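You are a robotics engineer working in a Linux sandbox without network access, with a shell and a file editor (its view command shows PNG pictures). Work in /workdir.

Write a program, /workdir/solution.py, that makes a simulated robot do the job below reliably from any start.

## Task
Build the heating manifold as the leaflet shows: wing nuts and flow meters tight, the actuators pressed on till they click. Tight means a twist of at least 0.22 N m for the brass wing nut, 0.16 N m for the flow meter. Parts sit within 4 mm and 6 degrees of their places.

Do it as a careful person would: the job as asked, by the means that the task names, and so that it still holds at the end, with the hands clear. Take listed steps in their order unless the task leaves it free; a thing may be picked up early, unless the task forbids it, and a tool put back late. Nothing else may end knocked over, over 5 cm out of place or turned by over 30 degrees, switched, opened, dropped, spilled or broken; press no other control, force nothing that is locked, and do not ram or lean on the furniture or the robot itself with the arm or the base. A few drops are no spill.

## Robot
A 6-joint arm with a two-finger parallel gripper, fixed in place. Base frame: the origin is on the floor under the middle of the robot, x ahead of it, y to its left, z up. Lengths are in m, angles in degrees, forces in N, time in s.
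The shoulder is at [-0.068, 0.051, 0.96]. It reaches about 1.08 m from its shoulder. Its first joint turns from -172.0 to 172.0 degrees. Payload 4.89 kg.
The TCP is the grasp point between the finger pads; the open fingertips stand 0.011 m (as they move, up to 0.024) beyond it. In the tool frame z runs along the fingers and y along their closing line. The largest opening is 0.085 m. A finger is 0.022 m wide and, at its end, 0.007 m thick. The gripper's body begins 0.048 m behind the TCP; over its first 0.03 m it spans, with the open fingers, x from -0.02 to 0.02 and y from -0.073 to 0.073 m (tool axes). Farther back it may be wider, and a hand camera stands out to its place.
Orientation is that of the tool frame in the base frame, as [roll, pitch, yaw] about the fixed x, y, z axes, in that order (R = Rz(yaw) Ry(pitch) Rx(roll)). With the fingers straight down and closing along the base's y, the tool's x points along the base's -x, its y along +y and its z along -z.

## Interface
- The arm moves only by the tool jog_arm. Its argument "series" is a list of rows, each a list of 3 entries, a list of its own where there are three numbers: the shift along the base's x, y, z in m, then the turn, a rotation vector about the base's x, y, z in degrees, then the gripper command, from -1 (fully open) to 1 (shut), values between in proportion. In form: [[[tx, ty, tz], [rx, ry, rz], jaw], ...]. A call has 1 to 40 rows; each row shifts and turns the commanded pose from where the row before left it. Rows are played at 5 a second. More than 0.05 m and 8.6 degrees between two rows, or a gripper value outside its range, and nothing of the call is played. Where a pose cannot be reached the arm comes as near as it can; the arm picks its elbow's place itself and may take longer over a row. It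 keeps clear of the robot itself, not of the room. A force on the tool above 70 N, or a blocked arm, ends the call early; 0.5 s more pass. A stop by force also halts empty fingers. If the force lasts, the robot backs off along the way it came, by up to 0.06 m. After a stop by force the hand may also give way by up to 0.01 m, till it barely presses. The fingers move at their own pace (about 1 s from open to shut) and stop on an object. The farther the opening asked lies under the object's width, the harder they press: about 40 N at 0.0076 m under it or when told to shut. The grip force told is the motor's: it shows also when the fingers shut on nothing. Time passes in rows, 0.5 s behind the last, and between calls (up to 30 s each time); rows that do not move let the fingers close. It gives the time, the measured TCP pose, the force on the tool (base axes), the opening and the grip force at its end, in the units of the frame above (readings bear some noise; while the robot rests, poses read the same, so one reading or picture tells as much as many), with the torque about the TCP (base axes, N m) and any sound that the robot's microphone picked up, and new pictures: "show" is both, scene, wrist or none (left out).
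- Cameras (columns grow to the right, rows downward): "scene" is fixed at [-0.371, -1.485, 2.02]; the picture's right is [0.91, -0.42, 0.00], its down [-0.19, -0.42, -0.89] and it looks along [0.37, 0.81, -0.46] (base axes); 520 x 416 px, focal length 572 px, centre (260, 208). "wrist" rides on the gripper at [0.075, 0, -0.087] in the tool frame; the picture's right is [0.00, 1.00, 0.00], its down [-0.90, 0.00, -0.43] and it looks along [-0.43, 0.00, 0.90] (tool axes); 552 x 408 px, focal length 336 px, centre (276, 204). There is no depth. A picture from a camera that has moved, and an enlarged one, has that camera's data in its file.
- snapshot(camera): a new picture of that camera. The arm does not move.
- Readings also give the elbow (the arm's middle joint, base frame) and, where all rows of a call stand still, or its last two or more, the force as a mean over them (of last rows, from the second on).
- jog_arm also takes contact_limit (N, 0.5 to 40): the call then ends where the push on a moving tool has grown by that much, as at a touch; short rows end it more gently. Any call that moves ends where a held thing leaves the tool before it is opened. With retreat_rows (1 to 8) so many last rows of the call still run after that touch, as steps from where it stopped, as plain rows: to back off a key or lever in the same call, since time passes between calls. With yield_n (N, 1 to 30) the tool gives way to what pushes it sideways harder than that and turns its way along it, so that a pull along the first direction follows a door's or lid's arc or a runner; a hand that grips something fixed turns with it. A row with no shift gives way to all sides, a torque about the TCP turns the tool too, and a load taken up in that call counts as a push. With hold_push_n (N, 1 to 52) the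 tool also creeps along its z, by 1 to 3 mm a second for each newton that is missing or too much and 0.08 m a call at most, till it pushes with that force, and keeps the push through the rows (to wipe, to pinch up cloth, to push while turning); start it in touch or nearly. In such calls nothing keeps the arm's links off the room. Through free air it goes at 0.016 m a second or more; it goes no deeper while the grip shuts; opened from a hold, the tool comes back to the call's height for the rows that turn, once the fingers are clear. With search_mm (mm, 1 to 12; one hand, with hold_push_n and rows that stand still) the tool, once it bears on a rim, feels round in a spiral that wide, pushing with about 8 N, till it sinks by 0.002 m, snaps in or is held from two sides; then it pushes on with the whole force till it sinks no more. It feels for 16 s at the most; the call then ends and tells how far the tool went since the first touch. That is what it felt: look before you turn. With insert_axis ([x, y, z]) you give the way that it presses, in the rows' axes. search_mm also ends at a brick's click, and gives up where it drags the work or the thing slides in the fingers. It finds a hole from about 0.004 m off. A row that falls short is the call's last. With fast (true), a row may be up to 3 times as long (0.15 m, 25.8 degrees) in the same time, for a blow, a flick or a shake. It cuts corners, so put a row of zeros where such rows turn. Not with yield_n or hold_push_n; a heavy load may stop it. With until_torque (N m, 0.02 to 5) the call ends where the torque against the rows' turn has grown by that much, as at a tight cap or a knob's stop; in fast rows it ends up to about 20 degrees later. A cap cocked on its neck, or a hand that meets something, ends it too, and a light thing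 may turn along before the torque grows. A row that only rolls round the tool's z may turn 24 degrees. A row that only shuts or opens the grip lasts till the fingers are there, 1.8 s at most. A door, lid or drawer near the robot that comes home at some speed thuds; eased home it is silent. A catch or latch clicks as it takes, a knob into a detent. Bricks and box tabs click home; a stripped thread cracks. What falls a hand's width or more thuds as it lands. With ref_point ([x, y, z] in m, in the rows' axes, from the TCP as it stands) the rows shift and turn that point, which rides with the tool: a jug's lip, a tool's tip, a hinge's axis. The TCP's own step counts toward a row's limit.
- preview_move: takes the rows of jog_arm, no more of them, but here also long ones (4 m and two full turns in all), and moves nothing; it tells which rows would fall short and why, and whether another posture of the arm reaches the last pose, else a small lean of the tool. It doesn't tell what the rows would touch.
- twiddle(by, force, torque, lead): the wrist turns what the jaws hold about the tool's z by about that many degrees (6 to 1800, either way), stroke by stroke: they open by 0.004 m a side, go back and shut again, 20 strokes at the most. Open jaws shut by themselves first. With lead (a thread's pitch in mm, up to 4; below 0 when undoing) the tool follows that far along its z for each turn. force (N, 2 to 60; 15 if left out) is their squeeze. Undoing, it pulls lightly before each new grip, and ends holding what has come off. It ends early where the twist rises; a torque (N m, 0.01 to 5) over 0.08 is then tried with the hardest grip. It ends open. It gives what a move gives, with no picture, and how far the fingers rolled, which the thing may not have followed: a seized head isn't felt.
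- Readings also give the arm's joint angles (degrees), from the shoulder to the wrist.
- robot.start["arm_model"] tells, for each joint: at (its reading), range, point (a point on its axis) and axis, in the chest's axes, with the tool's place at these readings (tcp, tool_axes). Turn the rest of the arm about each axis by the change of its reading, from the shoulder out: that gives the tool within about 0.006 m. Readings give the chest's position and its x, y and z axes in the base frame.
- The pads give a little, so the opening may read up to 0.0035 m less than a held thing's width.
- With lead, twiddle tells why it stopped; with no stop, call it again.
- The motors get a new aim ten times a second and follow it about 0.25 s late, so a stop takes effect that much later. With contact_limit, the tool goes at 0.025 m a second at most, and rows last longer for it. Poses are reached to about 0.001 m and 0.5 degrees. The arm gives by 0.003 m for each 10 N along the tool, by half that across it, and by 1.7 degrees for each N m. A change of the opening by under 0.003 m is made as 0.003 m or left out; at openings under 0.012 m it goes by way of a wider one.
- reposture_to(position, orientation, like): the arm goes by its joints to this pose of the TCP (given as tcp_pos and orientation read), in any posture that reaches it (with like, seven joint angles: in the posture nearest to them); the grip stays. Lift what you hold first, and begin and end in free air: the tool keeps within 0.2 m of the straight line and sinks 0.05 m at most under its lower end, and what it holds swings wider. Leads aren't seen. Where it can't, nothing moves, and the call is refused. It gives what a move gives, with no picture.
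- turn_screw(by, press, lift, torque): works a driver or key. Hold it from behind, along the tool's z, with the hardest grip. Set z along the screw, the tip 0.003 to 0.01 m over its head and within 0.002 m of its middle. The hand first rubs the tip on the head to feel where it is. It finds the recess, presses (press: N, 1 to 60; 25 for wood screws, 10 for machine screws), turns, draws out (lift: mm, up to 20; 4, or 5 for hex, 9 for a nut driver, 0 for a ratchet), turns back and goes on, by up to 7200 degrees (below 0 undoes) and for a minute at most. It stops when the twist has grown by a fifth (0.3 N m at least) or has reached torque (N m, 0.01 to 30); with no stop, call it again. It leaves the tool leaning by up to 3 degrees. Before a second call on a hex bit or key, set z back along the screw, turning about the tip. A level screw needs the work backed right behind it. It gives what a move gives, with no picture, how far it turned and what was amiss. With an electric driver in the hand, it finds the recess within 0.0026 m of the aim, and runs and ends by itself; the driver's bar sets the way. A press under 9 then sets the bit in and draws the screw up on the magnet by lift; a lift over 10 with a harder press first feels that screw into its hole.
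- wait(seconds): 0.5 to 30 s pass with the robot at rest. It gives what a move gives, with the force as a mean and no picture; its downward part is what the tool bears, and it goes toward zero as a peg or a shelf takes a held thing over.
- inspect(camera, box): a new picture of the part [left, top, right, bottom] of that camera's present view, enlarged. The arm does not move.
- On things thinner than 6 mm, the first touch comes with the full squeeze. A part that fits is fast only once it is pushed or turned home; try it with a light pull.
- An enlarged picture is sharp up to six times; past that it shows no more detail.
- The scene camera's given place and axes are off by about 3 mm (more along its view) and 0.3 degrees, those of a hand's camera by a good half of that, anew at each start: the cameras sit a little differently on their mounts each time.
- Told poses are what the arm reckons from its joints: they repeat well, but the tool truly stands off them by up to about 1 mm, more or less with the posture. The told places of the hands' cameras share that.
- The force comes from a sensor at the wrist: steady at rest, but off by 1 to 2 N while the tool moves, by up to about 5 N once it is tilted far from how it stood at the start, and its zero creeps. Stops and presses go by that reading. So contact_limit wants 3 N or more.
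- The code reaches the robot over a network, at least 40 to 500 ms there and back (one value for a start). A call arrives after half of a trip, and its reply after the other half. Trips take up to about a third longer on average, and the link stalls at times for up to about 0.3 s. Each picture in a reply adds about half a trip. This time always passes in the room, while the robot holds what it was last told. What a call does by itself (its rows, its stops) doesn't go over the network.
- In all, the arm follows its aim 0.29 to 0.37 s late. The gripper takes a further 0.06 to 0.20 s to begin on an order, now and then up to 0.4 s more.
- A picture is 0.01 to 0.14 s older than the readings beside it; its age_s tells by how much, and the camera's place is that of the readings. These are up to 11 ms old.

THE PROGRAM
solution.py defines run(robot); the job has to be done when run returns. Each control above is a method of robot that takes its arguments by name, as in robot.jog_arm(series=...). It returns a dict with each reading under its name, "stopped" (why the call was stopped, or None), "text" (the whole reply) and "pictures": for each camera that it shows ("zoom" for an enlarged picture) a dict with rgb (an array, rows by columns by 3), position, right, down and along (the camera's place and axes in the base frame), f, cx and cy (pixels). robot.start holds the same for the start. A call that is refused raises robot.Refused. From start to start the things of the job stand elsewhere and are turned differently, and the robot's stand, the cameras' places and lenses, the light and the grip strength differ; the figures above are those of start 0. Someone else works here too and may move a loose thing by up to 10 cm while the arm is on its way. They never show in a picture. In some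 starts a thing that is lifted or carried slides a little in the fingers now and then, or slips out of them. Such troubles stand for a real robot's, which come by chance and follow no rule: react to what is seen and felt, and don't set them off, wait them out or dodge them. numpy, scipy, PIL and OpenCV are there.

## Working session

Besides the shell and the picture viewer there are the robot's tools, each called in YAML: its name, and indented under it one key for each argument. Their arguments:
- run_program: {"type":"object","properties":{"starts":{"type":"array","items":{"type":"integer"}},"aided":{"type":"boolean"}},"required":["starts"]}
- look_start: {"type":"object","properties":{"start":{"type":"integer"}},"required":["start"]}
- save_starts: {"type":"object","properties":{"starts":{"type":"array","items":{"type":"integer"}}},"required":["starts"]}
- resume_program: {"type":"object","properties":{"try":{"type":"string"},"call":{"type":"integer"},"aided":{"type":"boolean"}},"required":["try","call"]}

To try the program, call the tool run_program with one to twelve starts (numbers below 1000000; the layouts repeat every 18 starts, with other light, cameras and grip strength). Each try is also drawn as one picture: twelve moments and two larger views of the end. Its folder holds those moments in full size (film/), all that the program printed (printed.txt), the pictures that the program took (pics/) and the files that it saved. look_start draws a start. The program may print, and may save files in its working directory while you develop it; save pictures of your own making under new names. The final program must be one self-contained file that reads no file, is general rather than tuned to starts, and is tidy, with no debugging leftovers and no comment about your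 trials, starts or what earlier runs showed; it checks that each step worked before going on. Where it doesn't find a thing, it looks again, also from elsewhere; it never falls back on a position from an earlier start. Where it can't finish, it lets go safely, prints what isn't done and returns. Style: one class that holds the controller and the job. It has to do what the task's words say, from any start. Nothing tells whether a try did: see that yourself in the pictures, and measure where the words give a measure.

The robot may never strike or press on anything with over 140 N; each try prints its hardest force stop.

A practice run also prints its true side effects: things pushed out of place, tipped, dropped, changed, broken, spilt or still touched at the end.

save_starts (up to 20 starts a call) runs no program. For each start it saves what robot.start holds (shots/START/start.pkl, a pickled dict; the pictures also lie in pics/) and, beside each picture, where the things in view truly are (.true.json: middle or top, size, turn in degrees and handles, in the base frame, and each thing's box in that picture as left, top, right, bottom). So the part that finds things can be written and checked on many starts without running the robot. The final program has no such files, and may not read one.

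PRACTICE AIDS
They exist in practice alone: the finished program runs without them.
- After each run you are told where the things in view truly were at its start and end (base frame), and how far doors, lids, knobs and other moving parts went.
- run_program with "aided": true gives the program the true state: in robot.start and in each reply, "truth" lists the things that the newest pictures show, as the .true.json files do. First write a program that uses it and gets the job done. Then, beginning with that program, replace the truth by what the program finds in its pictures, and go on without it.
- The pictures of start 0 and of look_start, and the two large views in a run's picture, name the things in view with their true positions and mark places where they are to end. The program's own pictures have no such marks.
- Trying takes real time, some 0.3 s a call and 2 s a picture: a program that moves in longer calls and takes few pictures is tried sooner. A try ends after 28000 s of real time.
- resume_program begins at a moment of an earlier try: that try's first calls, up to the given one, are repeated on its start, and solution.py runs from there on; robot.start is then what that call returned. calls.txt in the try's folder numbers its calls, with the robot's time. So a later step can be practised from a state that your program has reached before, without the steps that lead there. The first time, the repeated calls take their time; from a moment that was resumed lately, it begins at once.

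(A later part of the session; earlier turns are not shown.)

```bash
cd /workdir && cat src/c_vision.py src/d_search.py
```

```text
# --------------------------------------------------------------------- vision

WOOD_HUE = np.array([1.23, 1, 0.77])


def colour_maps(rgb, bench_colour):
    """How much each pixel looks like each material, judged against the bench top's colour."""
    image = cv2.GaussianBlur(rgb.astype(np.float32), (0, 0), 0.8)
    logs = np.log(image / (bench_colour / bench_colour[1]).astype(np.float32) + 6)
    redness, blueness = logs[..., 0] - logs[..., 1], logs[..., 2] - logs[..., 1]
    light = logs[..., 1] - np.float32(np.log(bench_colour[1] + 6))
    red, blue = ramp(redness, 0.25, 0.85), ramp(blueness - redness, 0.55, 1.15)
    glint = ramp(light, 0.35, 0.7) * ramp(-blueness, -0.12, 0.02)
    brass = np.minimum(ramp(-blueness, 0.15, 0.65) + glint, 1) * (1 - red)
    neutral = ramp(blueness - redness, 0.08, 0.32) * (1 - blue) * (1 - glint)
    shade = ramp(-light, 0.2, 0.55) * (1 - brass) * (1 - red) * (1 - blue)
    pink = ramp(redness + np.minimum(blueness, 0) + 0.25 * ramp(light, 0.1, 0.6), 0.08, 0.4)
    wood = ramp(-blueness, 0.05, 0.3) * (1 - red)
    return {"red": red, "blue": blue, "pink": pink, "brass": brass, "wood": wood, "light": light, "dark": -light,
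            "grey": neutral * ramp(light, 0.95, 0.65),
            "white": neutral * ramp(light, -0.1, 1.0),
            "black": np.minimum(neutral * ramp(light, 0.55, 0.15) + shade, 1),
            "glass": np.maximum(ramp(blueness - redness, 0.0, 0.2), pink),
            "no bench": np.max([red, blue, brass, wood, neutral, shade], axis=0)}


def project(view, points):
    x, y, z = view.pose[:3, :3].T @ (np.reshape(points, (-1, 3)) - view.pose[:3, 3]).T
    scale = view.f / np.maximum(z, 1e-3)
    return np.stack([view.centre[0] + x * scale, view.centre[1] + y * scale], -1).reshape(*np.shape(points)[:-1], 2)


def rays_of(view, pixels):
    local = (np.atleast_2d(pixels) - view.centre) / view.f
    return unit(np.c_[local, np.ones(len(local))]) @ view.pose[:3, :3].T


def on_level(view, pixels, height):
    """Where the rays of the pixels meet a horizontal plane."""
    rays, eye = rays_of(view, pixels), view.pose[:3, 3]
    return eye + rays * (height - eye[2]) / np.minimum(rays[:, 2:], -0.05)


def in_picture(view, pixels, border=0):
    return np.all((pixels > border) & (pixels < view.size - border), axis=-1)


def sample(image, pixels):
    at = (pixels - 0.5).astype(np.float32)
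    return cv2.remap(image, at[..., 0], at[..., 1], cv2.INTER_LINEAR, borderMode=cv2.BORDER_REPLICATE)


def outline(view, solids, where, others=(), count=300):
    """Visible points on the colour borders of a shape, with their outward picture normals."""
    eye = view.pose[:3, 3]
    shown = [s for s in solids if s.colour in view.maps and s.colour != "glass"]
    edges = np.vstack([s.edges for s in shown])
    colours = np.concatenate([[s.colour] * len(s.edges) for s in shown])
    facing = np.einsum("eij,ej->ei", edges[:, 2:], apply(inverse(where), eye) - edges[:, 0]) > 0
    rim = facing[:, 0] != facing[:, 1]
    ends, outward = apply(where, edges[rim, :2]), edges[rim, 2:].sum(1) @ where[:3, :3].T
    pixels = np.clip(project(view, ends), -view.size, 2 * view.size)
    marks = np.r_[0, np.cumsum(np.linalg.norm(pixels[:, 1] - pixels[:, 0], axis=1) + 1e-6)]
    steps = np.arange(1.0, marks[-1], max(2.0, marks[-1] / count))
    k = np.searchsorted(marks, steps) - 1
    along = ends[k, 1] - ends[k, 0]
    points = ends[k, 0] + along * ((steps - marks[k]) / np.diff(marks)[k])[:, None]
    across = np.cross(along, points - eye)
    across *= np.sign(np.sum(across * outward[k], axis=1, keepdims=True) + 1e-15)
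    normals, pixels = unit(across @ view.pose[:3, :2]), project(view, points)
    inside = colours[rim][k]
    scene = [(solids, where), *view.hand, *others]
    depth, colour = first_hit(eye, rays_of(view, np.vstack([pixels - normals, pixels + normals])), scene)
    (depth_in, depth_out), (colour_in, outside) = np.split(depth, 2), np.split(colour, 2)
    keep = (colour_in == inside) & (outside != inside) & (outside != "hand") & in_picture(view, pixels, 3)
    keep &= np.minimum(depth_in, depth_out) > np.linalg.norm(points - eye, axis=1) - 6 * MM
    return points[keep], pixels[keep], normals[keep], inside[keep]


def find_edges(view, pixels, normals, colours, reach):
    """How far along its normal each point's material really ends, and how clearly."""
    step = max(0.5, reach / 16)
    gap = int(round(max(1.5, 2 * step) / step))
    half = int(reach / step) + 1
    offsets = np.arange(-half - gap, half + gap + 1) * step
    profile = np.zeros((len(pixels), len(offsets)))
    for colour in set(colours):
        these = colours == colour
        profile[these] = sample(view.maps[colour], pixels[these, None] + normals[these, None] * offsets[:, None])
    drop = profile[:, :-2 * gap] - profile[:, 2 * gap:]
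    offsets = offsets[gap:-gap]
    best = np.argmax(np.minimum(drop, 1) * (1 - 0.5 * (offsets / reach) ** 2), axis=1)
    strength = drop[np.arange(len(best)), best]
    peak = np.maximum(drop - 0.5 * strength[:, None], 0) + 1e-9
    peak *= np.abs(np.arange(len(offsets)) - best[:, None]) <= 2 * gap
    return peak @ offsets / peak.sum(1), ramp(strength, 0.1, 0.4)


def edge_equations(view, solids, where, others, reach):
    """The outline's misfits in pixels, their weights, and their slopes by a twist about the origin."""
    points, pixels, normals, colours = outline(view, solids, where, others)
    if not len(points):
        return np.zeros(0), np.zeros(0), np.zeros((0, 6))
    misfit, weight = find_edges(view, pixels, normals, colours, reach)
    local = apply(inverse(view.pose), points)
    push = np.c_[normals, -np.sum(normals * local[:, :2], axis=1) / local[:, 2]] * view.f / local[:, 2:]
    push = push @ view.pose[:3, :3].T
    return misfit, weight, np.c_[push, np.cross(points, push)]


def twists(where, slides, turns):
    """Columns of one-sigma twists: slides in mm along, and turns in degrees about, vectors at a pose."""
    columns = [np.r_[np.asarray(v) * MM, 0, 0, 0] for v in slides]
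    columns += [np.r_[np.cross(where[:3, 3], np.radians(w)), np.radians(w)] for w in turns]
    return np.array(columns).T


def twisted(where, twist):
    shift = twist[:3] + np.cross(twist[3:], where[:3, 3])
    return pose(where[:3, 3] + shift, Rotation.from_rotvec(twist[3:]).as_matrix() @ where[:3, :3])


def pixels_per_mm(view, where):
    return view.f * MM / np.linalg.norm(where[:3, 3] - view.pose[:3, 3])


def solve(misfit, weight, slopes, so_far, reach):
    """A robust least-squares step in units of the prior's sigmas."""
    step = np.zeros(slopes.shape[1])
    for scale in (reach, reach / 2, reach / 4):
        w = weight / (1 + ((misfit - slopes @ step) / np.maximum(scale, 0.5)) ** 2) ** 2
        w = w / np.maximum(reach / 2, 1.0) ** 2
        step = np.linalg.solve(slopes.T @ (w[:, None] * slopes) + np.eye(len(step)),
                               slopes.T @ (w * misfit) - so_far)
    return step


def fit(views, solids, where, slides, turns, others=(), reaches=(6, 4, 2, 1, 0.5), pivot=(0, 0, 0)):
    """Moves a shape onto its edges, searching so many mm at each round. Gives pose and support."""
    so_far = np.zeros(len(slides) + len(turns))
    for reach in reaches:
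        free = twists(where @ pose(pivot), slides, turns)
        spans = [max(2.5, reach * pixels_per_mm(view, where)) for view in views]
        parts = [edge_equations(view, solids, where, others, span) for view, span in zip(views, spans)]
        misfit, weight, slopes = (np.concatenate(column) for column in zip(*parts))
        if len(misfit) < 12:
            return where, 0.0
        spans = np.repeat(spans, [len(part[0]) for part in parts])
        step = solve(misfit, weight, slopes @ free, so_far, spans)
        so_far += step
        where = twisted(where, free @ step)
    left = np.abs(misfit - slopes @ free @ step)
    return where, float(np.sum(weight * (left < np.maximum(1.0, spans / 2))) / (len(left) + 25))



def silhouette(view, scene, grow=0):
    """The pixels that the (solids, pose) pairs cover."""
    mask = np.zeros(view.size[::-1], np.uint8)
    for solids, where in scene:
        for s in solids:
            points = apply(where, s.corners)
            points = points[apply(inverse(view.pose), points)[:, 2] > 5 * MM]
            if len(points) > 2:
                cv2.fillConvexPoly(mask, cv2.convexHull(project(view, points).clip(-9999, 9999).astype(np.int32)), 1)
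    return cv2.dilate(mask, np.ones((2 * grow + 1,) * 2, np.uint8)) > 0


def inner_edges(s):
    """The ends of a solid's edges, drawn in a little from its outline."""
    half = np.ptp(s.corners, axis=0) / 2
    return s.centre + (s.edges[:, :2] - s.centre) * np.maximum(0.65, 1 - 3.5 * MM / half)


@functools.lru_cache(maxsize=None)
def marks_of(name, rest):
    """Points that show a resting thing's colours and, last, points round it that show the bare bench.

    Each group also tells which of its points are in sight, by the camera's elevation and bearing.
    """
    kind, random = KINDS[name], np.random.default_rng(0)
    groups = []
    for colour in sorted({s.colour for s in kind.solids} & TELLING):
        edges = np.vstack([inner_edges(s) for s in kind.solids if s.colour == colour])
        lengths = np.linalg.norm(edges[:, 1] - edges[:, 0], axis=1)
        picked = edges[random.choice(len(edges), 48, p=lengths / lengths.sum())]
        points = apply(kind.rests[rest], picked[:, 0] + (picked[:, 1] - picked[:, 0]) * random.random((48, 1)))
        groups.append((colour, points, (colour, "")))
    ground = apply(kind.rests[rest], kind.corners)[:, :2]
    hull = ConvexHull(np.vstack([ground + toward(a)[:2] * 7 * MM for a in range(0, 360, 45)]))
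    ring = hull.points[np.r_[hull.vertices, hull.vertices[0]]]
    run = np.r_[0, np.cumsum(np.linalg.norm(np.diff(ring, axis=0), axis=1))]
    steps = np.linspace(0, run[-1], 48, endpoint=False)
    groups.append(("no bench", np.c_[np.interp(steps, run, ring[:, 0]), np.interp(steps, run, ring[:, 1]), 0 * steps], ("",)))
    eyes = [(toward(bearing) * np.cos(up) + Z * np.sin(up)) * 0.6
            for up in np.radians((35, 55, 75)) for bearing in range(0, 360, 20)]
    scene = [(kind.solids, kind.rests[rest])]
    return [(colour, points, np.reshape([np.isin(first_hit(eye, unit(points - eye), scene)[1], shows)
                                         for eye in eyes], (3, 18, -1))) for colour, points, shows in groups]


def colour_match(views, name, rest, places, level):
    """How well the pictures' colours agree with the thing at each (x, y, yaw) row of places."""
    groups = marks_of(name, rest)
    cos, sin = np.cos(places[:, 2:]), np.sin(places[:, 2:])
    x, y, z = np.vstack([points for _, points, _ in groups]).T
    world = np.stack([places[:, :1] + cos * x - sin * y, places[:, 1:2] + sin * x + cos * y, level + z + 0 * cos], -1)
    shown, visible, facing = np.zeros((3, len(groups), len(places)))
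    for view in views:
        east, north = (view.pose[:2, 3] - places[:, :2]).T
        up = np.digitize(np.degrees(np.arctan2(view.pose[2, 3] - level, np.hypot(east, north))), (45, 65))
        bearing = np.round(np.degrees(np.arctan2(north, east) - places[:, 2]) / 20).astype(int) % 18
        for k, pixels in enumerate(np.split(project(view, world), len(groups), axis=1)):
            colour, _, in_sight = groups[k]
            free = sample(view.free, pixels) * in_sight[up, bearing]
            shown[k] += (free * sample(view.maps[colour], pixels)).sum(1)
            visible[k] += free.sum(1)
            facing[k] += in_sight.mean(2)[up, bearing] / len(views)
    share, weight = shown / (visible + 12), np.minimum(facing[:-1], 0.6) + 1e-6
    return (share[:-1] * weight).sum(0) / weight.sum(0) - 0.6 * share[-1]


def rough_poses(views, name, rest, pixels, level):
    """Tries the thing in many ways on a patch of its key colour in the first view, and narrows down on the best."""
    kind, random = KINDS[name], np.random.default_rng(0)
    period = np.radians(kind.symmetry if kind.rests[rest][2, 2] > 0.9 else 360)
    marks = next(points for colour, points, _ in marks_of(name, rest) if colour == kind.key)
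    marks, yaws = marks[random.integers(len(marks), size=1200)], random.uniform(0, period, 1200)
    spots = on_level(views[0], pixels[random.integers(len(pixels), size=1200)], level + marks[:, 2:])
    places = np.c_[(spots - Rotation.from_rotvec(yaws[:, None] * Z).apply(marks))[:, :2], yaws]
    size = np.abs(kind.corners).max()
    spread = np.array([0.06 * size + 4 * MM] * 2 + [(0.06 + 6 * MM / size) * (period > 0)])
    for rivals in (14, 10, 7, 5, 4, 3):
        scores = colour_match(views, name, rest, places, level)
        if scores.max() < (0.1 if rivals > 10 else 0.2):
            return []
        best = []
        while len(best) < rivals and scores.max() > -1:
            best.append((scores.max(), places[np.argmax(scores)]))
            apart = places - best[-1][1]
            scores[(np.cos(apart[:, 2]) > 0.94) & (np.hypot(*apart.T[:2]) < max(0.15 * size, 15 * MM))] = -1
        places = np.array([place for _, place in best])
        places = np.vstack([places, np.repeat(places, 50, axis=0) + random.normal(size=(50 * len(best), 3)) * spread])
        spread = spread * 0.65
    return [(score, pose((x, y, level), spin(Z, np.degrees(yaw))) @ kind.rests[rest])
            for score, (x, y, yaw) in best if score > 0.8 * best[0][0]]


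def middle_of(name, where):
    corners = KINDS[name].corners
    return apply(where, (corners.min(0) + corners.max(0)) / 2)


def best_views(views, spot):
    """The views that have a spot in or near their picture, those with the most central one first."""
    offsets = [np.abs((project(view, spot) - view.centre) / view.size + (0, 0.1)).max() for view in views]
    return [views[k] for k in np.argsort(offsets) if offsets[k] < 0.7]


def shows(view, name, where):
    """Whether a thing at that pose would be well within the picture, and mostly clear of the fingers."""
    pixels = project(view, apply(where, inner_points(name)))
    columns, rows = pixels[in_picture(view, pixels, 8)].astype(int).T
    return np.sum(~silhouette(view, view.hand, 3)[rows, columns]) > 0.8 * len(pixels)


def fit_resting(views, name, where, others, reaches=(6, 4, 2, 1, 0.5)):
    """Fits a thing that keeps its height and tilt, in those views that have it in sight."""
    corners = apply(where, KINDS[name].corners)
    views = [view for view in views if in_picture(view, project(view, corners)).any()]
    if not views:
        return where, 0.0
    others = [(solids, at) for solids, at in others if np.linalg.norm(at[:2, 3] - where[:2, 3]) < 0.35]
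    starts = [where]
    if name == "nut" and abs(where[2, 2]) < 0.6 and pixels_per_mm(views[0], where) > 1.4:
        ground = flat(apply(where, Z * 11 * MM)) + Z * corners[:, 2].min()
        starts = [pose(ground, spin(Z, heading(where[:3, 2]) + 90)) @ rest for rest in NUT_LIES]
        starts = [shifted(start, Z * (ground[2] - apply(start, KINDS[name].corners)[:, 2].min())) for start in starts]
    fits = [fit(views, KINDS[name].solids, start, (10 * X, 10 * Y), (15 * Z,), others, reaches) for start in starts]
    return max(fits, key=lambda found: found[1] + 0.03 * (found is fits[0]))


def identify(views, names, patch, pixels, known, level):
    """The (score, name, pose) that best explains a patch in the first view. Unusual ways of resting are tried last."""
    best = (0,)
    for rest in range(3):
        for name in (name for name in names if rest < len(KINDS[name].rests)):
            for match, where in rough_poses(views, name, rest, pixels, level):
                where, support = fit_resting(views, name, where, known)
                if silhouette(views[0], [(KINDS[name].solids, where)], 1)[patch].any():
                    score = np.sqrt(support * match) * (0.9 if rest else 1)
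                    best = max(best, (score, name, where), key=lambda option: option[0])
        if best[0] > CERTAIN or best[0] < 0.1:
            break
    return best


def overlap(a, b):
    """Whether two (name, pose) pairs would take up the same room."""
    return any(np.any(np.all(apply(inverse(q) @ p, inner_points(m)) @ s.planes[:, :3].T + s.planes[:, 3] < 0, axis=1))
               for (m, p), (n, q) in ((a, b), (b, a)) for s in KINDS[n].solids)


@functools.lru_cache(maxsize=None)
def inner_points(name):
    ends = np.vstack([(inner_edges(s) + s.centre) / 2 for s in KINDS[name].solids])
    return np.vstack([ends[:, 0], ends.mean(1), *(s.centre for s in KINDS[name].solids)])


def search(views, wanted, known, within, level=BENCH):
    """Explains patches of colour that no known thing accounts for, until the wanted names are surely found.

    within tells which places to consider. Gives (score, name, pose) triples, best first.
    """
    def mask_out(scene):
        for view in views:
            view.free[silhouette(view, scene, 2)] = 0

    names, found = sorted(set(wanted)), []
    key = KINDS[names[0]].key
    for view in views:
        view.free = np.pad(~silhouette(view, view.hand, 2)[1:-1, 1:-1], 1).astype(np.float32)
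    mask_out(known)
    for view in views:
        strong = cv2.medianBlur(view.maps[key] * view.free, 3) > 0.4
        tried = np.zeros_like(strong)
        while sorted(name for score, name, _ in found if score > CERTAIN) != sorted(wanted):
            tried |= silhouette(view, [(KINDS[n].solids, where) for score, n, where in found if score > SURE], 3)
            count, labels, stats, _ = cv2.connectedComponentsWithStats((strong & ~tried).astype(np.uint8))
            largest = 1 + np.argmax(stats[1:, cv2.CC_STAT_AREA]) if count > 1 else 0
            if not largest or stats[largest, cv2.CC_STAT_AREA] < (25 if key in ("brass", "red") else 90):
                break
            patch = labels == largest
            pixels = cv2.findContours(patch.astype(np.uint8), cv2.RETR_EXTERNAL, cv2.CHAIN_APPROX_NONE)[0][0][:, 0] + 0.5
            spot = on_level(view, pixels.mean(0), level)[0]
            near = [view, *(v for v in best_views(views, spot) if v is not view)][:4]
            best = identify(near, names, patch, pixels, known, level) if within(spot) else (0,)
            rivals = [other for other in found if best[0] > LIKELY and overlap(best[1:], other[1:])]
            if best[0] > LIKELY and within(best[2][:3, 3]) and all(other[0] < best[0] for other in rivals):
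                found = [best, *(other for other in found if not any(other is rival for rival in rivals))]
                if best[0] > CERTAIN:
                    known = [*known, (KINDS[best[1]].solids, best[2])]
                    mask_out(known[-1:])
                if best[0] > SURE:
                    continue
            tried |= patch
    return sorted(found, key=lambda option: -option[0])


CERTAIN, SURE, LIKELY = 0.65, 0.5, 0.25
TELLING = {"red", "blue", "pink", "glass", "brass", "white", "black", "wood", "grey"}
```

```bash
cd /workdir && cat src/e_arm.py src/f_grips.py
```

```text
# ------------------------------------------------------------ arm and clearance

SHOULDER = np.array([0.06, 0, 0.96])
UPPER_ARM, FOREARM, OFFSET, WRIST, HAND = 0.425, 0.392, 0.134, 0.1, 0.242
RANGES = np.array([(-168, 168), (-90, 108), (9, 158), (-60, 268), (15, 165), (-172, 172)])
MOUNT = pose((0.075, 0, -0.087), Rotation.from_euler("xz", (-25.47, 90), degrees=True).as_matrix())
CELL, CELLS = 2 * MM, 1400


def joints_of(tool, leeway=0):
    """The six joint angles of a tool pose, elbow up; None where they exceed their ranges by more than the leeway."""
    x, z = tool[:3, 0], tool[:3, 2]
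    wrist = tool[:3, 3] - HAND * z - SHOULDER
    if np.hypot(*wrist[:2]) < 0.25:
        return None
    pan = np.arctan2(wrist[1], wrist[0]) - np.arcsin(OFFSET / np.hypot(*wrist[:2]))
    out, side = np.array([np.cos(pan), np.sin(pan), 0]), np.array([-np.sin(pan), np.cos(pan), 0])
    link = (z @ out * Z - z[2] * out) / max(np.hypot(z @ out, z[2]), 1e-9)
    ahead, up = (wrist - WRIST * link) @ out, wrist[2] - WRIST * link[2]
    bend = (ahead ** 2 + up ** 2 - UPPER_ARM ** 2 - FOREARM ** 2) / (2 * UPPER_ARM * FOREARM)
    elbow = np.arccos(np.clip(bend, -1, 1))
    lift = np.arctan2(ahead, up) - np.arctan2(FOREARM * np.sin(elbow), UPPER_ARM + FOREARM * bend)
    joints = np.degrees([pan, lift, elbow, lift + elbow + np.arctan2(link[2], link @ out),
                         np.arccos(np.clip(side @ z, -1, 1)), np.arctan2(link @ tool[:3, 1], -link @ x)])
    return joints if np.all((joints > RANGES[:, 0] - leeway) & (joints < RANGES[:, 1] + leeway)) else None


def arm_at(joints):
    """The tool pose at these joint angles, and points on the underside of the forearm and wrist."""
    pan, lift, elbow, pitch, swing, roll = np.radians(joints)
    out, side = np.array([np.cos(pan), np.sin(pan), 0]), np.array([-np.sin(pan), np.cos(pan), 0])
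    middle = SHOULDER + UPPER_ARM * (np.sin(lift) * out + np.cos(lift) * Z)
    end = middle + FOREARM * (np.sin(lift + elbow) * out + np.cos(lift + elbow) * Z)
    slope = pitch - lift - elbow
    link = np.cos(slope) * out + np.sin(slope) * Z
    ahead = np.sin(slope) * out - np.cos(slope) * Z
    z, across = np.cos(swing) * side + np.sin(swing) * ahead, np.sin(swing) * side - np.cos(swing) * ahead
    x, y = np.cos(roll) * -link + np.sin(roll) * across, np.sin(roll) * link + np.cos(roll) * across
    wrist = end + OFFSET * side + WRIST * link
    spine = np.array([middle * 0.4 + end * 0.6, middle * 0.2 + end * 0.8, end - 0.02 * side, end + 0.05 * side,
                      end + OFFSET * side, end + OFFSET * side - 0.03 * link, wrist - 0.05 * link, wrist, wrist - 0.03 * z])
    return pose(wrist + HAND * z, np.c_[x, y, z]), (spine[:, None] + BOWL).reshape(-1, 3)


BOWL = 0.055 * np.array([toward(a) * np.cos(down) - Z * np.sin(down) for down in (0, 0.6, 1.2) for a in range(0, 360, 45)])


def skin(solids, spacing):
    """Points spread over the faces of the solids."""
    points = []
    for s in solids:
        for corners in s.corners[ConvexHull(s.corners).simplices]:
            n = int(np.linalg.norm(corners - np.roll(corners, 1, axis=0), axis=1).max() / spacing) + 1
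            shares = np.array([(i, j, n - i - j) for i in range(n + 1) for j in range(n + 1 - i)]) / n
            points.append(shares @ corners)
    points = np.vstack([s.corners for s in solids] + points)
    corners = sum(len(s.corners) for s in solids)
    keep = np.unique(np.round(points / spacing), axis=0, return_index=True)[1]
    return points[np.union1d(keep, np.arange(corners))]


@functools.lru_cache(maxsize=None)
def hand_points(opening_mm):
    """Points on the fingers, and points on the rest of the hand."""
    solids = hand_shape(opening_mm)
    return skin(solids[:4], 4 * MM), skin(solids[4:], 9 * MM)


@functools.lru_cache(maxsize=None)
def thing_points(name):
    return skin(KINDS[name].solids, (9 if "bar" in name else 5) * MM)


def cells_of(points):
    return np.clip(points[:, :2] / CELL + CELLS / 2, 0, CELLS - 1).astype(int)


def relief(scene):
    """Maps of the scene's height over the bench, keyed by the margin in mm that they add round things."""
    heights = np.zeros((CELLS, CELLS), np.float32)
    for solids, where in scene:
        for s in solids:
            cells = cells_of(apply(where, s.corners))
            rows, columns = np.mgrid[tuple(slice(low, high + 1) for low, high in zip(cells.min(0), cells.max(0)))]
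            ground = np.stack([(rows + 0.5 - CELLS / 2) * CELL, (columns + 0.5 - CELLS / 2) * CELL], -1)
            normals = s.planes[:, :3] @ where[:3, :3].T
            room = normals @ where[:3, 3] - s.planes[:, 3] - ground @ normals[:, :2].T
            room += 0.4 * CELL * np.hypot(*normals.T[:2])
            upward = normals[:, 2] > -1e-6
            bounds = room / np.where(upward, np.maximum(normals[:, 2], 1e-6), normals[:, 2])
            top, bottom = bounds[..., upward].min(-1), bounds[..., ~upward].max(-1)
            heights[rows, columns] = np.maximum(heights[rows, columns], np.where(top >= bottom, top - BENCH, 0))
    maps = {}
    for margin in (2, 4, 8, 16):
        grown = cv2.dilate(heights, cv2.getStructuringElement(cv2.MORPH_ELLIPSE, (margin + 1,) * 2))
        maps[margin] = np.where(grown > 0, grown + max(1, margin / 2) * MM, 0.7 * MM)
    return maps


def above(heights, points, by=0.0):
    return bool(np.all(points[:, 2] - BENCH - by > heights[tuple(cells_of(points).T)]))


def is_clear(maps, tool, opening, margin=2, leeway=0):
    """Whether the arm reaches a pose with the fingers so many mm, and all else a little more, from everything."""
    joints = joints_of(tool, leeway)
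    if joints is None:
        return False
    fingers, body = hand_points(round(opening / MM))
    return (above(maps[margin], apply(tool, fingers)) and above(maps[max(margin, 4)], apply(tool, body), 4 * MM)
            and above(maps[16], arm_at(joints)[1]))


def between(a, b, share):
    return pose(a[:3, 3] + (b[:3, 3] - a[:3, 3]) * share, spin(turn_between(a, b), share) @ a[:3, :3])


def line(a, b, stride=0.045, turn=8.0):
    """Even steps from pose a, which is left out, to pose b."""
    count = int(max(np.linalg.norm(b[:3, 3] - a[:3, 3]) / stride, np.linalg.norm(turn_between(a, b)) / turn)) + 1
    return [between(a, b, k / count) for k in range(1, count + 1)]


def swing(a, b, stride=0.045, turn=8.0):
    """Steps from the joint angles a, which are left out, to the joint angles b."""
    tools = [arm_at(joints)[0] for joints in np.linspace(a, b, 9)]
    count = int(8 * max(max(np.linalg.norm(q[:3, 3] - p[:3, 3]) / stride, np.linalg.norm(turn_between(p, q)) / turn)
                        for p, q in zip(tools, tools[1:]))) + 1
    return [arm_at(joints)[0] for joints in np.linspace(a, b, count + 1)[1:]]


def route(maps, start, goal, opening, load=np.zeros((0, 3))):
    """Legs, as joint angles, that take the hand and the points of its load over everything. None if there are none."""
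    def free(legs, margin):
        return all(is_clear(maps, tool, opening, margin, 10) and above(maps[margin], apply(tool, load))
                   for a, b in legs for tool in swing(a, b, 0.012, 4.0))

    def lifted(tool, height):
        rise = max(0.0, BENCH + height - apply(tool, outer)[:, 2].min())
        for inward in np.arange(0, 0.3, 0.01):
            joints = joints_of(shifted(tool, Z * rise - unit(flat(tool[:3, 3] - SHOULDER)) * inward))
            if joints is not None:
                return joints
        return joints_of(tool, 10)

    outer = np.vstack([*hand_points(round(opening / MM)), load])
    first, last = joints_of(start, 10), joints_of(goal)
    if first is None or last is None:
        return None
    if np.abs(first - last).max() < 12 and free([(first, last)], 4):
        return [(first, last)]
    for margin in (8, 2):
        for height in (0.07, 0.11, 0.16, 0.22, 0.3):
            stops = [first, lifted(start, height), lifted(goal, height), last]
            legs = list(zip(stops, stops[1:]))
            if free(legs[1:2], 16) and free(legs[::2], margin):
                return [(a, b) for a, b in legs if np.abs(a - b).max() > 0.01]
    return None


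def looking_at(spot, bearing, elevation, distance):
    """The tool pose from which the wrist camera looks at a spot, facing that bearing."""
    along = spin(toward(bearing + 90), elevation) @ toward(bearing)
    right = toward(bearing + 90)
    return pose(spot - along * distance, np.c_[right, np.cross(along, right), along]) @ inverse(MOUNT)


# ---------------------------------------------------------------------- grips

def hold(point, across, width, depths, cost=0.0):
    """A way to pinch a thing: where, along which of its axes (None: any across z), how wide and how deep."""
    return SimpleNamespace(point=np.array(point) * MM, across=across, width=width * MM, depths=np.array(depths) * MM, cost=cost)


AWKWARD = 9.0
BAR_HOLDS = [hold((-12, 0, 18), Y, 36, (12,))]
HOLDS = {
    "flow bar": BAR_HOLDS,
    "return bar": BAR_HOLDS,
    "clamp": [hold((0, y, 15), spin(Y, roll) @ X, 19.4 + abs(roll) / 9, (8, 4.5), abs(y) / 30 + AWKWARD * (roll != 0))
              for y in (0, -30, 30, -56, 56) for roll in (0, -20, 20)],
    "nut": [hold((0, 0, 17), X, 38.3, (11, 6.5, 5)), hold((0, 0, 14.5), X, 38.3, (4,), 1.5),
            *(hold(spin(Z, roll) @ (0, -4.8, 16), spin(Z, roll) @ X, 37, (3.6, 3), 2.0) for roll in (-NUT_ROLL, NUT_ROLL)),
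            *(hold((4.2 * k, 0, 11.1), unit(np.array([0.749 * k, 0, 0.663])), 33.5, (6.5, 5), AWKWARD) for k in SIDES)],
    "meter": [hold((0, 0, 16), None, 25.4, (9, 5.5)), hold((0, 0, 40), None, 15, (6, 4), AWKWARD),
              hold((0, 0, 32), Z, 64, (4, 1.5), AWKWARD)],
    "ring": [hold((0, 0, 7.5), None, 28.8, (5.5, 3.5)), hold((0, 0, 7.5), Z, 15, (9,), 1.0)],
    "actuator": [hold((0, 0, 33), None, 42.9, (12, 7)), hold((0, 0, 28), Z, 56, (10, 6), 3.0)],
}
WIDE_OPEN, SLACK = 85 * MM, 11 * MM
NARROWNESS = {8: 0.0, 4: 0.3, 2: 1.2}


def closing_lines(where, how):
    """The directions, near enough to level, along which the fingers may close."""
    axis = where[:3, 2]
    if how.across is not None:
        lines = [where[:3, :3] @ how.across]
    elif abs(axis[2]) > 0.7:
        lines = [unit(np.cross(toward(a), axis)) for a in range(0, 180, 15)]
    else:
        lines = [spin(axis, roll) @ unit(np.cross(axis, Z)) for roll in (0, -10, 10, -20, 20, -30, 30)]
    return [k * line for line in lines if abs(line[2]) < 0.52 for k in SIDES]


def grips_of(name, where):
    """Grips, cheapest first. inside: the thing's pose in the hand. skims: the fingertips shut along the bench."""
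    grips = []
    for how in HOLDS[name]:
        point = apply(where, how.point)
        for y, lean in itertools.product(closing_lines(where, how), np.arange(-60, 61, 7.5)):
            z = spin(y, lean) @ unit(y * y[2] - Z)
            axes = np.c_[np.cross(y, z), y, z]
            tilt, (x_up, y_up, z_up) = angle(z, -Z), axes[2]
            for depth, aside in itertools.product(how.depths, np.array((0, 3, 6, 8) if lean else (0,)) * MM):
                room = point[2] - BENCH + z_up * depth - abs(x_up) * (11 * MM - aside) - abs(y_up) * (how.width / 2 + 12.5 * MM)
                if tilt < MOST_LEAN and room > -0.3 * MM:
                    tool = pose(point + axes @ (np.sign(x_up) * aside, 0, depth - tip_reach(how.width)), axes)
                    skims = room < 1 * MM
                    cost = how.cost + (tilt / 45) ** 2 + 3 * abs(y_up) + (aside / (7 * MM)) ** 2 + 1 - depth / how.depths[0] + skims
                    grips.append(SimpleNamespace(tool=tool, inside=inverse(tool) @ where, width=how.width, pinch=how.point,
                                                 skims=skims, cost=cost))
    return sorted(grips, key=lambda grip: grip.cost)


def backed(tool, distance):
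    """The pose so far out of a grip: as near to straight up as the flat pads allow."""
    return shifted(tool, unit(Z - tool[2, 1] * tool[:3, 1]) * distance)


def narrowness(maps, tool, width):
    """The cost of the little room that the open fingers have at a pose, and of failures there; infinite if they have none."""
    if joints_of(tool) is None or joints_of(backed(tool, 60 * MM)) is None:
        return np.inf
    if not is_clear(maps, tool, width + SLACK) or not is_clear(maps, backed(tool, 30 * MM), width + SLACK):
        return np.inf
    failures = sum(np.linalg.norm((tool - other)[:3, 3]) < 10 * MM and np.linalg.norm(turn_between(tool, other)) < 12
                   for other in maps.get("failed", ()))
    return 4 * failures + next(cost for margin, cost in NARROWNESS.items() if is_clear(maps, tool, width + SLACK, margin))


def best_move(maps, name, where, goals, most_lean=MOST_LEAN, most_cost=np.inf, enough=0.0):
    """The cheapest grip that takes a thing and leaves it at one of the goals, which all stand alike; or None.

    At the goal the hand should lean little and the camera should look down.
    """
    best = SimpleNamespace(cost=most_cost, grip=None, goal=None)
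    for grip in grips_of(name, where) if goals else ():
        if grip.cost >= best.cost or (best.grip and best.cost < enough):
            break
        end = goals[0] @ inverse(grip.inside)
        lean = angle(end[:3, 2], -Z)
        cost = grip.cost + (lean / 45) ** 2 + 3 * max(0, 0.7 - end[2, :3] @ unit(MOUNT[:3, 3]))
        if lean > most_lean or cost >= best.cost:
            continue
        fingers, body = (apply(end, points)[:, 2].min() - BENCH for points in hand_points(round(grip.width / MM)))
        cost += narrowness(maps, grip.tool, grip.width) if fingers > -0.5 * MM and body > 8 * MM else np.inf
        for goal in goals:
            if cost >= best.cost:
                break
            total = cost + narrowness(maps, goal @ inverse(grip.inside), grip.width)
            if total < best.cost:
                best = SimpleNamespace(cost=total, grip=grip, goal=goal, rest=goal)
    return best if best.grip else None


def tipping(name, where, degrees):
    """The change that tips an upright thing over the rim of its foot, back toward how it lies at a pose."""
    side = unit(flat(where[2, :3]) + 1e-9 * Y)
    rim = -side * KINDS[name].corners[:, 1].max()
    return pose(rim, spin(np.cross(side, Z), degrees)) @ pose(-rim)


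def likeliest_offset(taps, sunk):
    """Where a hole most likely lies from its expected place, given the taps so far and which of them sank in."""
    grid = np.array([(x, y, 0) for x, y in itertools.product(np.arange(-5, 5.1, 0.4), repeat=2)]) * MM
    chance = np.exp(-0.5 * np.sum(grid ** 2, axis=1) / (1.6 * MM) ** 2)
    chance *= np.prod(np.where(cdist(grid, flat(taps)) < 1.2 * MM, np.where(sunk, 300, 0.1), 1), axis=1)
    return grid[np.argmax(ramp(-cdist(grid, grid), -1.5 * MM, -0.5 * MM) @ chance)]


def from_above(position, roll):
    """The tool pose that points straight down, with the arm's last joint at that angle."""
    reach = position - SHOULDER
    pan = heading(reach) - np.degrees(np.arcsin(OFFSET / np.hypot(*reach[:2])))
    return pose(position, spin(Z, pan + 180 - roll) @ np.diag([1, -1, -1]))


def roll_window(maps, position, opening):
    """The first and the last angle of the longest clear turn of a hand that points straight down."""
    rolls = range(-160, 161, 10)
    runs = itertools.groupby(rolls, lambda roll: is_clear(maps, from_above(position, roll), opening))
    longest = max((list(run) for clear, run in runs if clear), key=len, default=[0])
    return longest[0], longest[-1]


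def turned(where, step):
    """The pose at every so many degrees about the vertical through its origin."""
    return [pose(where[:3, 3], spin(Z, a) @ where[:3, :3]) for a in np.arange(0, 360, step)]


def free_spots(maps, area, count=8):
    """Places within an area of the bench, well in reach, that are farthest from everything."""
    step = 4
    room = cv2.distanceTransform((maps[2][::step, ::step] < 1 * MM).astype(np.uint8), cv2.DIST_L2, 5) * step * CELL
    places = (np.indices(room.shape).reshape(2, -1).T * step + 0.5 - CELLS / 2) * CELL
    inside = -(places @ area[:, :2].T + area[:, 2]).max(1)
    worth = np.minimum(np.minimum(room.ravel(), 0.11), inside + 0.05)
    worth -= 0.5 * np.maximum(np.abs(np.linalg.norm(places - SHOULDER[:2], axis=1) - 0.68) - 0.1, 0)
    worth[(inside < 0) | (room.ravel() < 0.03)] = -1
    spots = []
    while len(spots) < count and worth.max() > 0:
        spots.append(np.r_[places[np.argmax(worth)], BENCH])
        worth[np.linalg.norm(places - spots[-1][:2], axis=1) < 0.05] = -1
    return spots
```

```bash
cd /workdir && sed -n 1,360p src/g_job.py
```

```text
# ------------------------------------------------------------------------ job

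class Trouble(Exception):
    """A step did not go as meant."""


class ManifoldBuilder:
    """Drives the robot, keeps track of the things on the bench and builds the manifold."""

    def __init__(self, robot):
        self.robot, self.reading = robot, robot.start
        self.opening, self.mount = WIDE_OPEN, MOUNT
        self.bench_colour = self.area = self.ahead = self.frame = None
        self.things, self.failed = [], []
        self.held = self.grip = self.inside = self.sighted = self.downward = None
        self.clicked = False

    # moving

    @property
    def tool(self):
        turn = Rotation.from_euler("xyz", self.reading["orientation"], degrees=True)
        return pose(self.reading["tcp_pos"], turn.as_matrix())

    @property
    def roll(self):
        return self.reading["joint angles"][-1]

    @property
    def force(self):
        return np.array(self.reading["contact_force"])

    def play(self, tools, openings=None, **options):
        """Moves through the poses, one a row. Tells whether the robot stopped early."""
        jaws = [float(np.clip(1 - 2 * opening / WIDE_OPEN, -1, 1)) for opening in openings or [self.opening] * len(tools)]
        rows = [[(b[:3, 3] - a[:3, 3]).tolist(), turn_between(a, b).tolist(), jaw]
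                for a, b, jaw in zip([self.tool, *tools], tools, jaws)]
        for first in range(0, len(rows), 40):
            self.reading = self.robot.jog_arm(series=rows[first:first + 40], **options)
            self.clicked |= "snap" in str(self.reading.get("heard"))
            if self.reading["stopped"]:
                return True
        return False

    def pause(self, rows=1, **options):
        return self.play([self.tool] * rows, **options)

    def set_fingers(self, opening):
        self.opening = opening
        self.pause()

    def nudge(self, shift, **options):
        return self.play([shifted(self.tool, shift)], **options)

    def glide(self, goal, **options):
        return self.play(line(self.tool, goal, 0.03), **options)

    def settle_at(self, goal):
        """Closes in on a nearby pose, gently and by the readings."""
        for _ in range(2):
            if (np.linalg.norm(goal[:3, 3] - self.tool[:3, 3]) < 0.6 * MM
                    and np.linalg.norm(turn_between(self.tool, goal)) < 0.45):
                break
            if self.glide(goal, contact_limit=6):
                break

    def back_off(self, distance=50 * MM):
        """Draws the hand up, as far as the arm reaches."""
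        goals = [backed(self.tool, share * distance) for share in (1, 0.8, 0.6, 0.4, 0.2)]
        self.glide(next((goal for goal in goals if joints_of(goal, 3) is not None), self.tool))

    def scene(self, *but):
        return [(KINDS[thing.name].solids, thing.pose) for thing in self.things
                if not any(thing is other for other in (self.held, *but))]

    def room(self, *but):
        return relief(self.scene(*but)) | {"failed": self.failed}

    def travel(self, goal, opening=None):
        """Goes to a pose over the top of everything; an empty hand takes the given opening on the way."""
        if self.held:
            load, span = apply(self.inside, thing_points(self.held.name)), self.grip.width
        else:
            load, span = np.zeros((0, 3)), self.opening if opening is None else opening
        maps = relief(self.scene())
        legs = route(maps, self.tool, goal, span, load)
        if legs is None and self.tool[2, 3] < BENCH + 0.2:
            self.back_off()
            legs = route(maps, self.tool, goal, span, load)
        if legs is None:
            raise Trouble("there is no clear way")
        self.opening = self.opening if self.held else span
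        if self.play([tool for a, b in legs for tool in (*swing(a, b), arm_at(b)[0])]):
            raise Trouble(f"the arm {self.reading['stopped']}")

    # looking

    def view_of(self, picture):
        """A wrist picture with its colour maps, and with the camera's pose as calibrated."""
        axes = np.c_[picture["right"], picture["down"], picture["along"]]
        tool = pose(self.reading["tcp_pos"], Rotation.from_matrix(axes).as_matrix() @ MOUNT[:3, :3].T)
        rgb = np.asarray(picture["rgb"])
        bench_colour = np.median(rgb[..., 1]) * WOOD_HUE if self.bench_colour is None else self.bench_colour
        hand = [(hand_shape(round(self.reading["opening"] / MM))[:8], tool)]
        return SimpleNamespace(
            tool=tool, pose=tool @ self.mount, f=picture["f"], centre=np.array([picture["cx"], picture["cy"]]),
            size=np.array(rgb.shape[1::-1]), rgb=rgb, maps=colour_maps(rgb, bench_colour), hand=hand)

    def look(self):
        self.pause(1, show="wrist")
        return self.view_of(self.reading["pictures"]["wrist"])

    def look_at(self, spot, bearing, elevation, distance):
        """Takes a picture of a spot from as near to the asked viewpoint as the arm can get."""
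        maps = relief(self.scene())
        outward = (heading(spot - SHOULDER) - bearing + 180) % 360 - 180
        for share, lower, farther in sorted(itertools.product((0, 0.5, 1), (0, 1, 2, 3), (0, 1, 2)), key=sum):
            tool = looking_at(spot, bearing + share * outward, elevation - 8 * lower, distance + 0.05 * farther)
            if is_clear(maps, tool, WIDE_OPEN, 16):
                self.travel(tool, WIDE_OPEN)
                return self.look()
        raise Trouble("there is no viewpoint")

    def add(self, name, where):
        """seat: which of its kind's places it is in. done: fastened there. turned: degrees screwed in."""
        self.things.append(SimpleNamespace(name=name, pose=where, seat=None, done=False, turned=0.0))

    def forget(self, thing):
        self.things = [other for other in self.things if other is not thing]

    def all_of(self, name):
        return [thing for thing in self.things if thing.name == name]

    def missing(self, names):
        return [name for name in names for _ in range(KINDS[name].count - len(self.all_of(name)))]

    def on_bench(self, spot):
        if self.frame is None:
            return np.hypot(*spot[:2]) < 1.3
        offset = spot - self.frame.pose[:3, 3]
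        return abs(offset @ toward(self.ahead - 90)) < 0.7 and -0.36 < offset @ toward(self.ahead) < 0.5

    def discover(self, views, names, least):
        """Adds those of the named things that are still unknown and show clearly. Gives the places of doubtful ones."""
        def within(spot):
            return self.on_bench(spot) and (names[0] not in STEPS or np.linalg.norm(flat(spot - SHOULDER)) < 1.15)

        doubtful = []
        for score, name, where in search(views, self.missing(names), self.scene(), within) if self.missing(names) else ():
            self.note("found", name, score, middle_of(name, where)[:2] / MM)
            if score > least and self.missing([name]):
                self.add(name, where)
            elif self.missing([name]):
                doubtful.append(middle_of(name, where))
        return doubtful

    def find_frame(self):
        camera = self.robot.start["pictures"]["scene"]
        place, along = np.array(camera["position"]), np.array(camera["along"])
        first = heading(place + along * (BENCH - place[2]) / along[2] - SHOULDER)
        for turn in (0, 25, -25, 50, -50, 80, -80, 110, -110):
            if abs(first + turn) < 150:
                view = self.look_at(flat(SHOULDER) + toward(first + turn) * 0.76 + Z * BENCH, first + turn, 62, 0.58)
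                self.discover([view], ["frame"], 0.45)
            if self.things:
                self.frame = self.things[0]
                across = self.frame.pose[:3, 1]
                self.ahead = heading(across * np.sign(across @ (self.frame.pose[:3, 3] - SHOULDER)))
                around = [self.spot(x, y) for x in np.linspace(-0.45, 0.45, 40) for y in np.linspace(-0.3, 0.1, 20)]
                pixels = project(view, np.array(around))
                columns, rows = pixels[in_picture(view, pixels)].astype(int).T
                colours = view.rgb[rows, columns][~silhouette(view, [*view.hand, *self.scene()], 4)[rows, columns]]
                warmth = colours[:, 0] / (colours[:, 2] + 1.0)
                self.bench_colour = np.median(colours[warmth > 0.85 * np.median(warmth)], axis=0)
                return
        raise Trouble("the frame is nowhere to be seen")

    def spot(self, right, ahead):
        """A place on the bench, from the frame's middle as the robot faces it."""
        return self.frame.pose[:3, 3] + toward(self.ahead - 90) * right + toward(self.ahead) * ahead

    def sweep(self, shift=0.0, turn=0.0):
        """Pictures of the whole working area, in a near and a far row."""
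        rights = np.linspace(-0.42, 0.42, 5) + shift
        places = [(right, -0.1) for right in rights] + [(right, 0.18) for right in rights[::-1]]
        return [self.look_at(self.spot(*place), self.ahead + turn, 66, 0.53) for place in places]

    def calibrate(self, views):
        """Finds where the camera truly sits on the hand, from views of the frame from several sides."""
        so_far = np.zeros(10)
        for reach in (5, 3, 2, 1, 0.7, 0.5):
            frame_free = twists(self.frame.pose, (10 * X, 10 * Y, 0.5 * Z), (5 * Z,))
            mount_free = twists(self.mount, 2 * np.eye(3), 0.2 * np.eye(3))
            parts = []
            for view in views:
                span = max(2.5, reach * pixels_per_mm(view, self.frame.pose))
                misfit, weight, slopes = edge_equations(view, KINDS["frame"].solids, self.frame.pose, self.scene(self.frame), span)
                axes = view.tool[:3, :3].T
                parts.append((misfit, weight, np.c_[slopes @ frame_free, -slopes @ twists(view.pose, 2 * axes, 0.2 * axes)],
                              np.full(len(misfit), span)))
            misfit, weight, slopes, spans = (np.concatenate(column) for column in zip(*parts))
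            step = solve(misfit, weight, slopes, so_far, spans)
            so_far += step
            self.frame.pose, self.mount = twisted(self.frame.pose, frame_free @ step[:4]), twisted(self.mount, mount_free @ step[4:])
            for view in views:
                view.pose = view.tool @ self.mount

    def survey(self):
        self.find_frame()
        views = self.sweep()
        self.frame.pose = fit_resting(views, "frame", self.frame.pose, [])[0]
        for name in ("return bar", "flow bar", "leaflet"):
            self.discover(views, [name], 0.3)
        self.calibrate(views + [self.look_at(self.spot(0, 0), self.ahead + turn, elevation, 0.36)
                                for turn, elevation in ((90, 64), (0, 48), (0, 82), (-90, 64))])
        self.take_stock(views)
        self.review(STEPS)
        self.area = ConvexHull([thing.pose[:2, 3] for thing in self.things if thing.name != "carton"]).equations

    def close_views(self, place):
        return [self.look_at(flat(place) + Z * BENCH, self.ahead + turn, 68, 0.4) for turn in (-30, 30)]

    def take_stock(self, views, least=0.55):
        """Checks the loose things against the views and searches those for missing ones; doubtful finds get a closer look."""
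        for thing in self.things:
            near = [view for view in best_views(views, middle_of(thing.name, thing.pose)) if shows(view, thing.name, thing.pose)]
            if thing.name in STEPS and thing.seat is None and near:
                thing.pose, support = fit_resting(near[:3], thing.name, thing.pose, self.scene(thing))
                self.note("stock", thing.name, support, end=" | ")
                if support < 0.33:
                    self.forget(thing)
        for name in BARS[::-1]:
            self.discover(views, [name], 0.4)
        bars = [bar for name in BARS for bar in self.all_of(name) if bar.seat is None]
        if len(bars) == 2 and self.missing(["timber"]):
            self.add("timber", pose(flat(bars[0].pose[:3, 3] + bars[1].pose[:3, 3]) / 2 + Z * BENCH, bars[0].pose[:3, :3]))
        for name in ("carton", "holder"):
            self.discover(views, [name], 0.4)
        for names in (["actuator"], ["ring"], ["meter", "nut"], ["clamp"]):
            for place in self.discover(views, names, least)[:4]:
                if self.missing(names):
                    self.discover(self.close_views(place), names, least - 0.05)

    def review(self, names, place=None):
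        """Looks round a place, then over the whole bench from several sides, until none of the named parts is missing."""
        if place is not None:
            self.take_stock(self.close_views(place))
        for shift, turn, least in ((0.05, 0, 0.52), (-0.05, 40, 0.48), (0, -40, 0.42)):
            if self.missing(names):
                self.take_stock(self.sweep(shift, turn), least)

    def assembly(self):
        return [thing for thing in self.things if thing is self.frame or thing.seat is not None]

    def move_assembly(self, change):
        for thing in self.assembly():
            thing.pose = change @ thing.pose

    def fit_assembly(self, view, parts, spot, reaches=(4, 2, 1, 0.5)):
        """Moves the manifold to where the view shows these parts of it, above all near a spot. Gives the support."""
        origin = pose(spot)
        solids = [s for part in parts for s in carried(KINDS[part.name].solids, inverse(origin) @ part.pose)]
        others = self.scene(*parts) + ([(KINDS[self.held.name].solids, view.tool @ self.inside)] if self.held else [])
        where, support = fit([view], solids, origin, (3 * X, 3 * Y, Z), (0.1 * reaches[0] * Z,), others, reaches)
        sight, shift = unit(spot - view.pose[:3, 3]), flat(where[:3, 3] - spot)
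        self.note("base", support, shift / MM, turn_between(origin, where)[2], view=view, solids=[(solids, where)])
        if support > 0.2:
            self.move_assembly(pose(spot + shift - flat(sight) * (sight @ shift), where[:3, :3]) @ inverse(origin))
        return support

    def fit_base(self, view, thing, spot):
        """Fits the manifold by the bar that takes a thing, or as a whole. Gives the support."""
        base = self.all_of(STEPS[thing.name].base)[0]
        support = 0 if base is self.frame else self.fit_assembly(view, [base], spot)
        return support if support > 0.2 else self.fit_assembly(view, [part for part in self.assembly() if part is not thing], spot)

    def find_manifold(self):
        """Looks at the manifold from above, and searches for it if it has been moved."""
        view = self.look_at(self.spot(0, 0), self.ahead, 75, 0.45)
        if self.fit_assembly(view, self.assembly(), self.spot(0, 0), (8, 6, 4, 2, 1, 0.5)) > 0.4:
            return
        for _, _, where in search([view], ["frame"], self.scene(*self.assembly()), self.on_bench)[:3]:
            self.move_assembly(where @ inverse(self.frame.pose))
            if self.fit_assembly(view, self.assembly(), self.spot(0, 0), (8, 6, 4, 2, 1, 0.5)) > 0.4:
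                return

    # planning

    def seat_of(self, name, index):
        return self.all_of(STEPS[name].base)[0].pose @ pose(STEPS[name].places[index])

    def manifold(self):
        """The solids of the whole manifold as it is going to stand."""
        bases = {name: self.frame.pose @ pose(STEPS[name].places[0]) for name in BARS} | {"frame": self.frame.pose}
        return [(KINDS[name].solids, bases[step.base] @ pose(place)) for name, step in STEPS.items() for place in step.places]

    def stopovers(self, thing, rest):
        """Resting poses at free places on the bench, those with the top toward the robot first."""
        maps = relief(self.scene(thing) + self.manifold())
        poses = [pose(spot, spin(Z, heading(spot - SHOULDER) - 90 + turn)) @ rest
                 for turn, spot in itertools.product((30, -30, 0, 60, -60, 90, -90, 135, -135, 180), free_spots(maps, self.area, 5))]
        return [where for where in poses if above(maps[8], apply(shifted(where, Z * 2 * MM), thing_points(thing.name)))]

    def move_aside(self, thing, place):
        """A move that takes a thing well away from a place; or None."""
        rest = max(KINDS[thing.name].rests, key=lambda rest: -abs(rest[2, 2] - thing.pose[2, 2]))
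        stops = [stop for stop in self.stopovers(thing, rest) if np.linalg.norm(stop[:3, 3] - place) > 0.17]
        return best_move(self.room(thing), thing.name, thing.pose, stops)

    def loose(self):
        return [thing for thing in self.things if thing.name in STOPOVERS and thing.seat is None]

    def shut_in(self):
        """The loose parts that the manifold would cover, or leave no room to take."""
        maps = relief(self.scene(*self.loose()) + self.manifold())
        return [thing for thing in self.loose() if np.linalg.norm((thing.pose - self.frame.pose)[:3, 3]) < 0.35
                and all(narrowness(maps, grip.tool, grip.width) > 1 for grip in grips_of(thing.name, thing.pose) if grip.cost < 3)]

    def plan(self, name, index):
        """The next move toward filling a seat: the thing, its move, and whether that ends in the seat.

        Where no grip suits both ends, the thing first goes to a stopover from which one does.
        Where it can't be taken at all, a neighbour is moved out of the way.
        """
        step = STEPS[name]
        seats = turned(shifted(self.seat_of(name, index), Z * step.rest), 15 if name == "nut" else KINDS[name].symmetry or 15)
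        loose = [SimpleNamespace(thing=thing, maps=self.room(thing), stages=[(seats, step.lean, AWKWARD)])
                 for thing in self.all_of(name) if thing.seat is None]
        for rest, tipped in [(None, 0), *STOPOVERS.get(name, ())]:
            for one in loose if rest is not None else ():
                useful = (stop @ tipping(name, one.thing.pose, tipped) for stop in self.stopovers(one.thing, KINDS[name].rests[rest])
                          if any(best_move(one.maps, name, stop, *stage, enough=np.inf) for stage in one.stages))
                one.stages.append([list(itertools.islice(useful, 25))])
            moves = [(best_move(one.maps, name, one.thing.pose, *one.stages[-1]), one.thing) for one in loose]
            if any(move for move, _ in moves):
                move, thing = min((pair for pair in moves if pair[0]), key=lambda pair: pair[0].cost)
                move.rest = move.goal @ inverse(tipping(name, thing.pose, tipped))
                return thing, move, rest is None
        pairs = [(np.linalg.norm(middle_of(other.name, other.pose) - middle_of(name, one.thing.pose)), one.thing, other)
                 for one in loose for other in self.loose() if other is not one.thing]
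        for distance, thing, other in sorted(pairs, key=lambda pair: pair[0]):
            move = distance < 0.12 and self.move_aside(other, thing.pose[:3, 3])
            if move:
                return other, move, False
        raise Trouble(f"no {name} can be taken")

    # handling

    def holding(self):
        return abs(self.reading["opening"] - self.grip.width) < 4 * MM

    def pick_up(self, thing, grip):
        """Takes a thing. Tells False, with nothing done, if a close look shows that it calls for a new plan."""
        self.travel(backed(grip.tool, 60 * MM), grip.width + SLACK)
        view = self.look()
        where, support = fit_resting([view], thing.name, thing.pose, self.scene(thing))
        self.note("hover", thing.name, support, (where - thing.pose)[:3, 3] / MM, turn_between(thing.pose, where)[2], view=view, things=[(thing.name, where)])
        if support < (0.2 if self.failed else 0.3):
```

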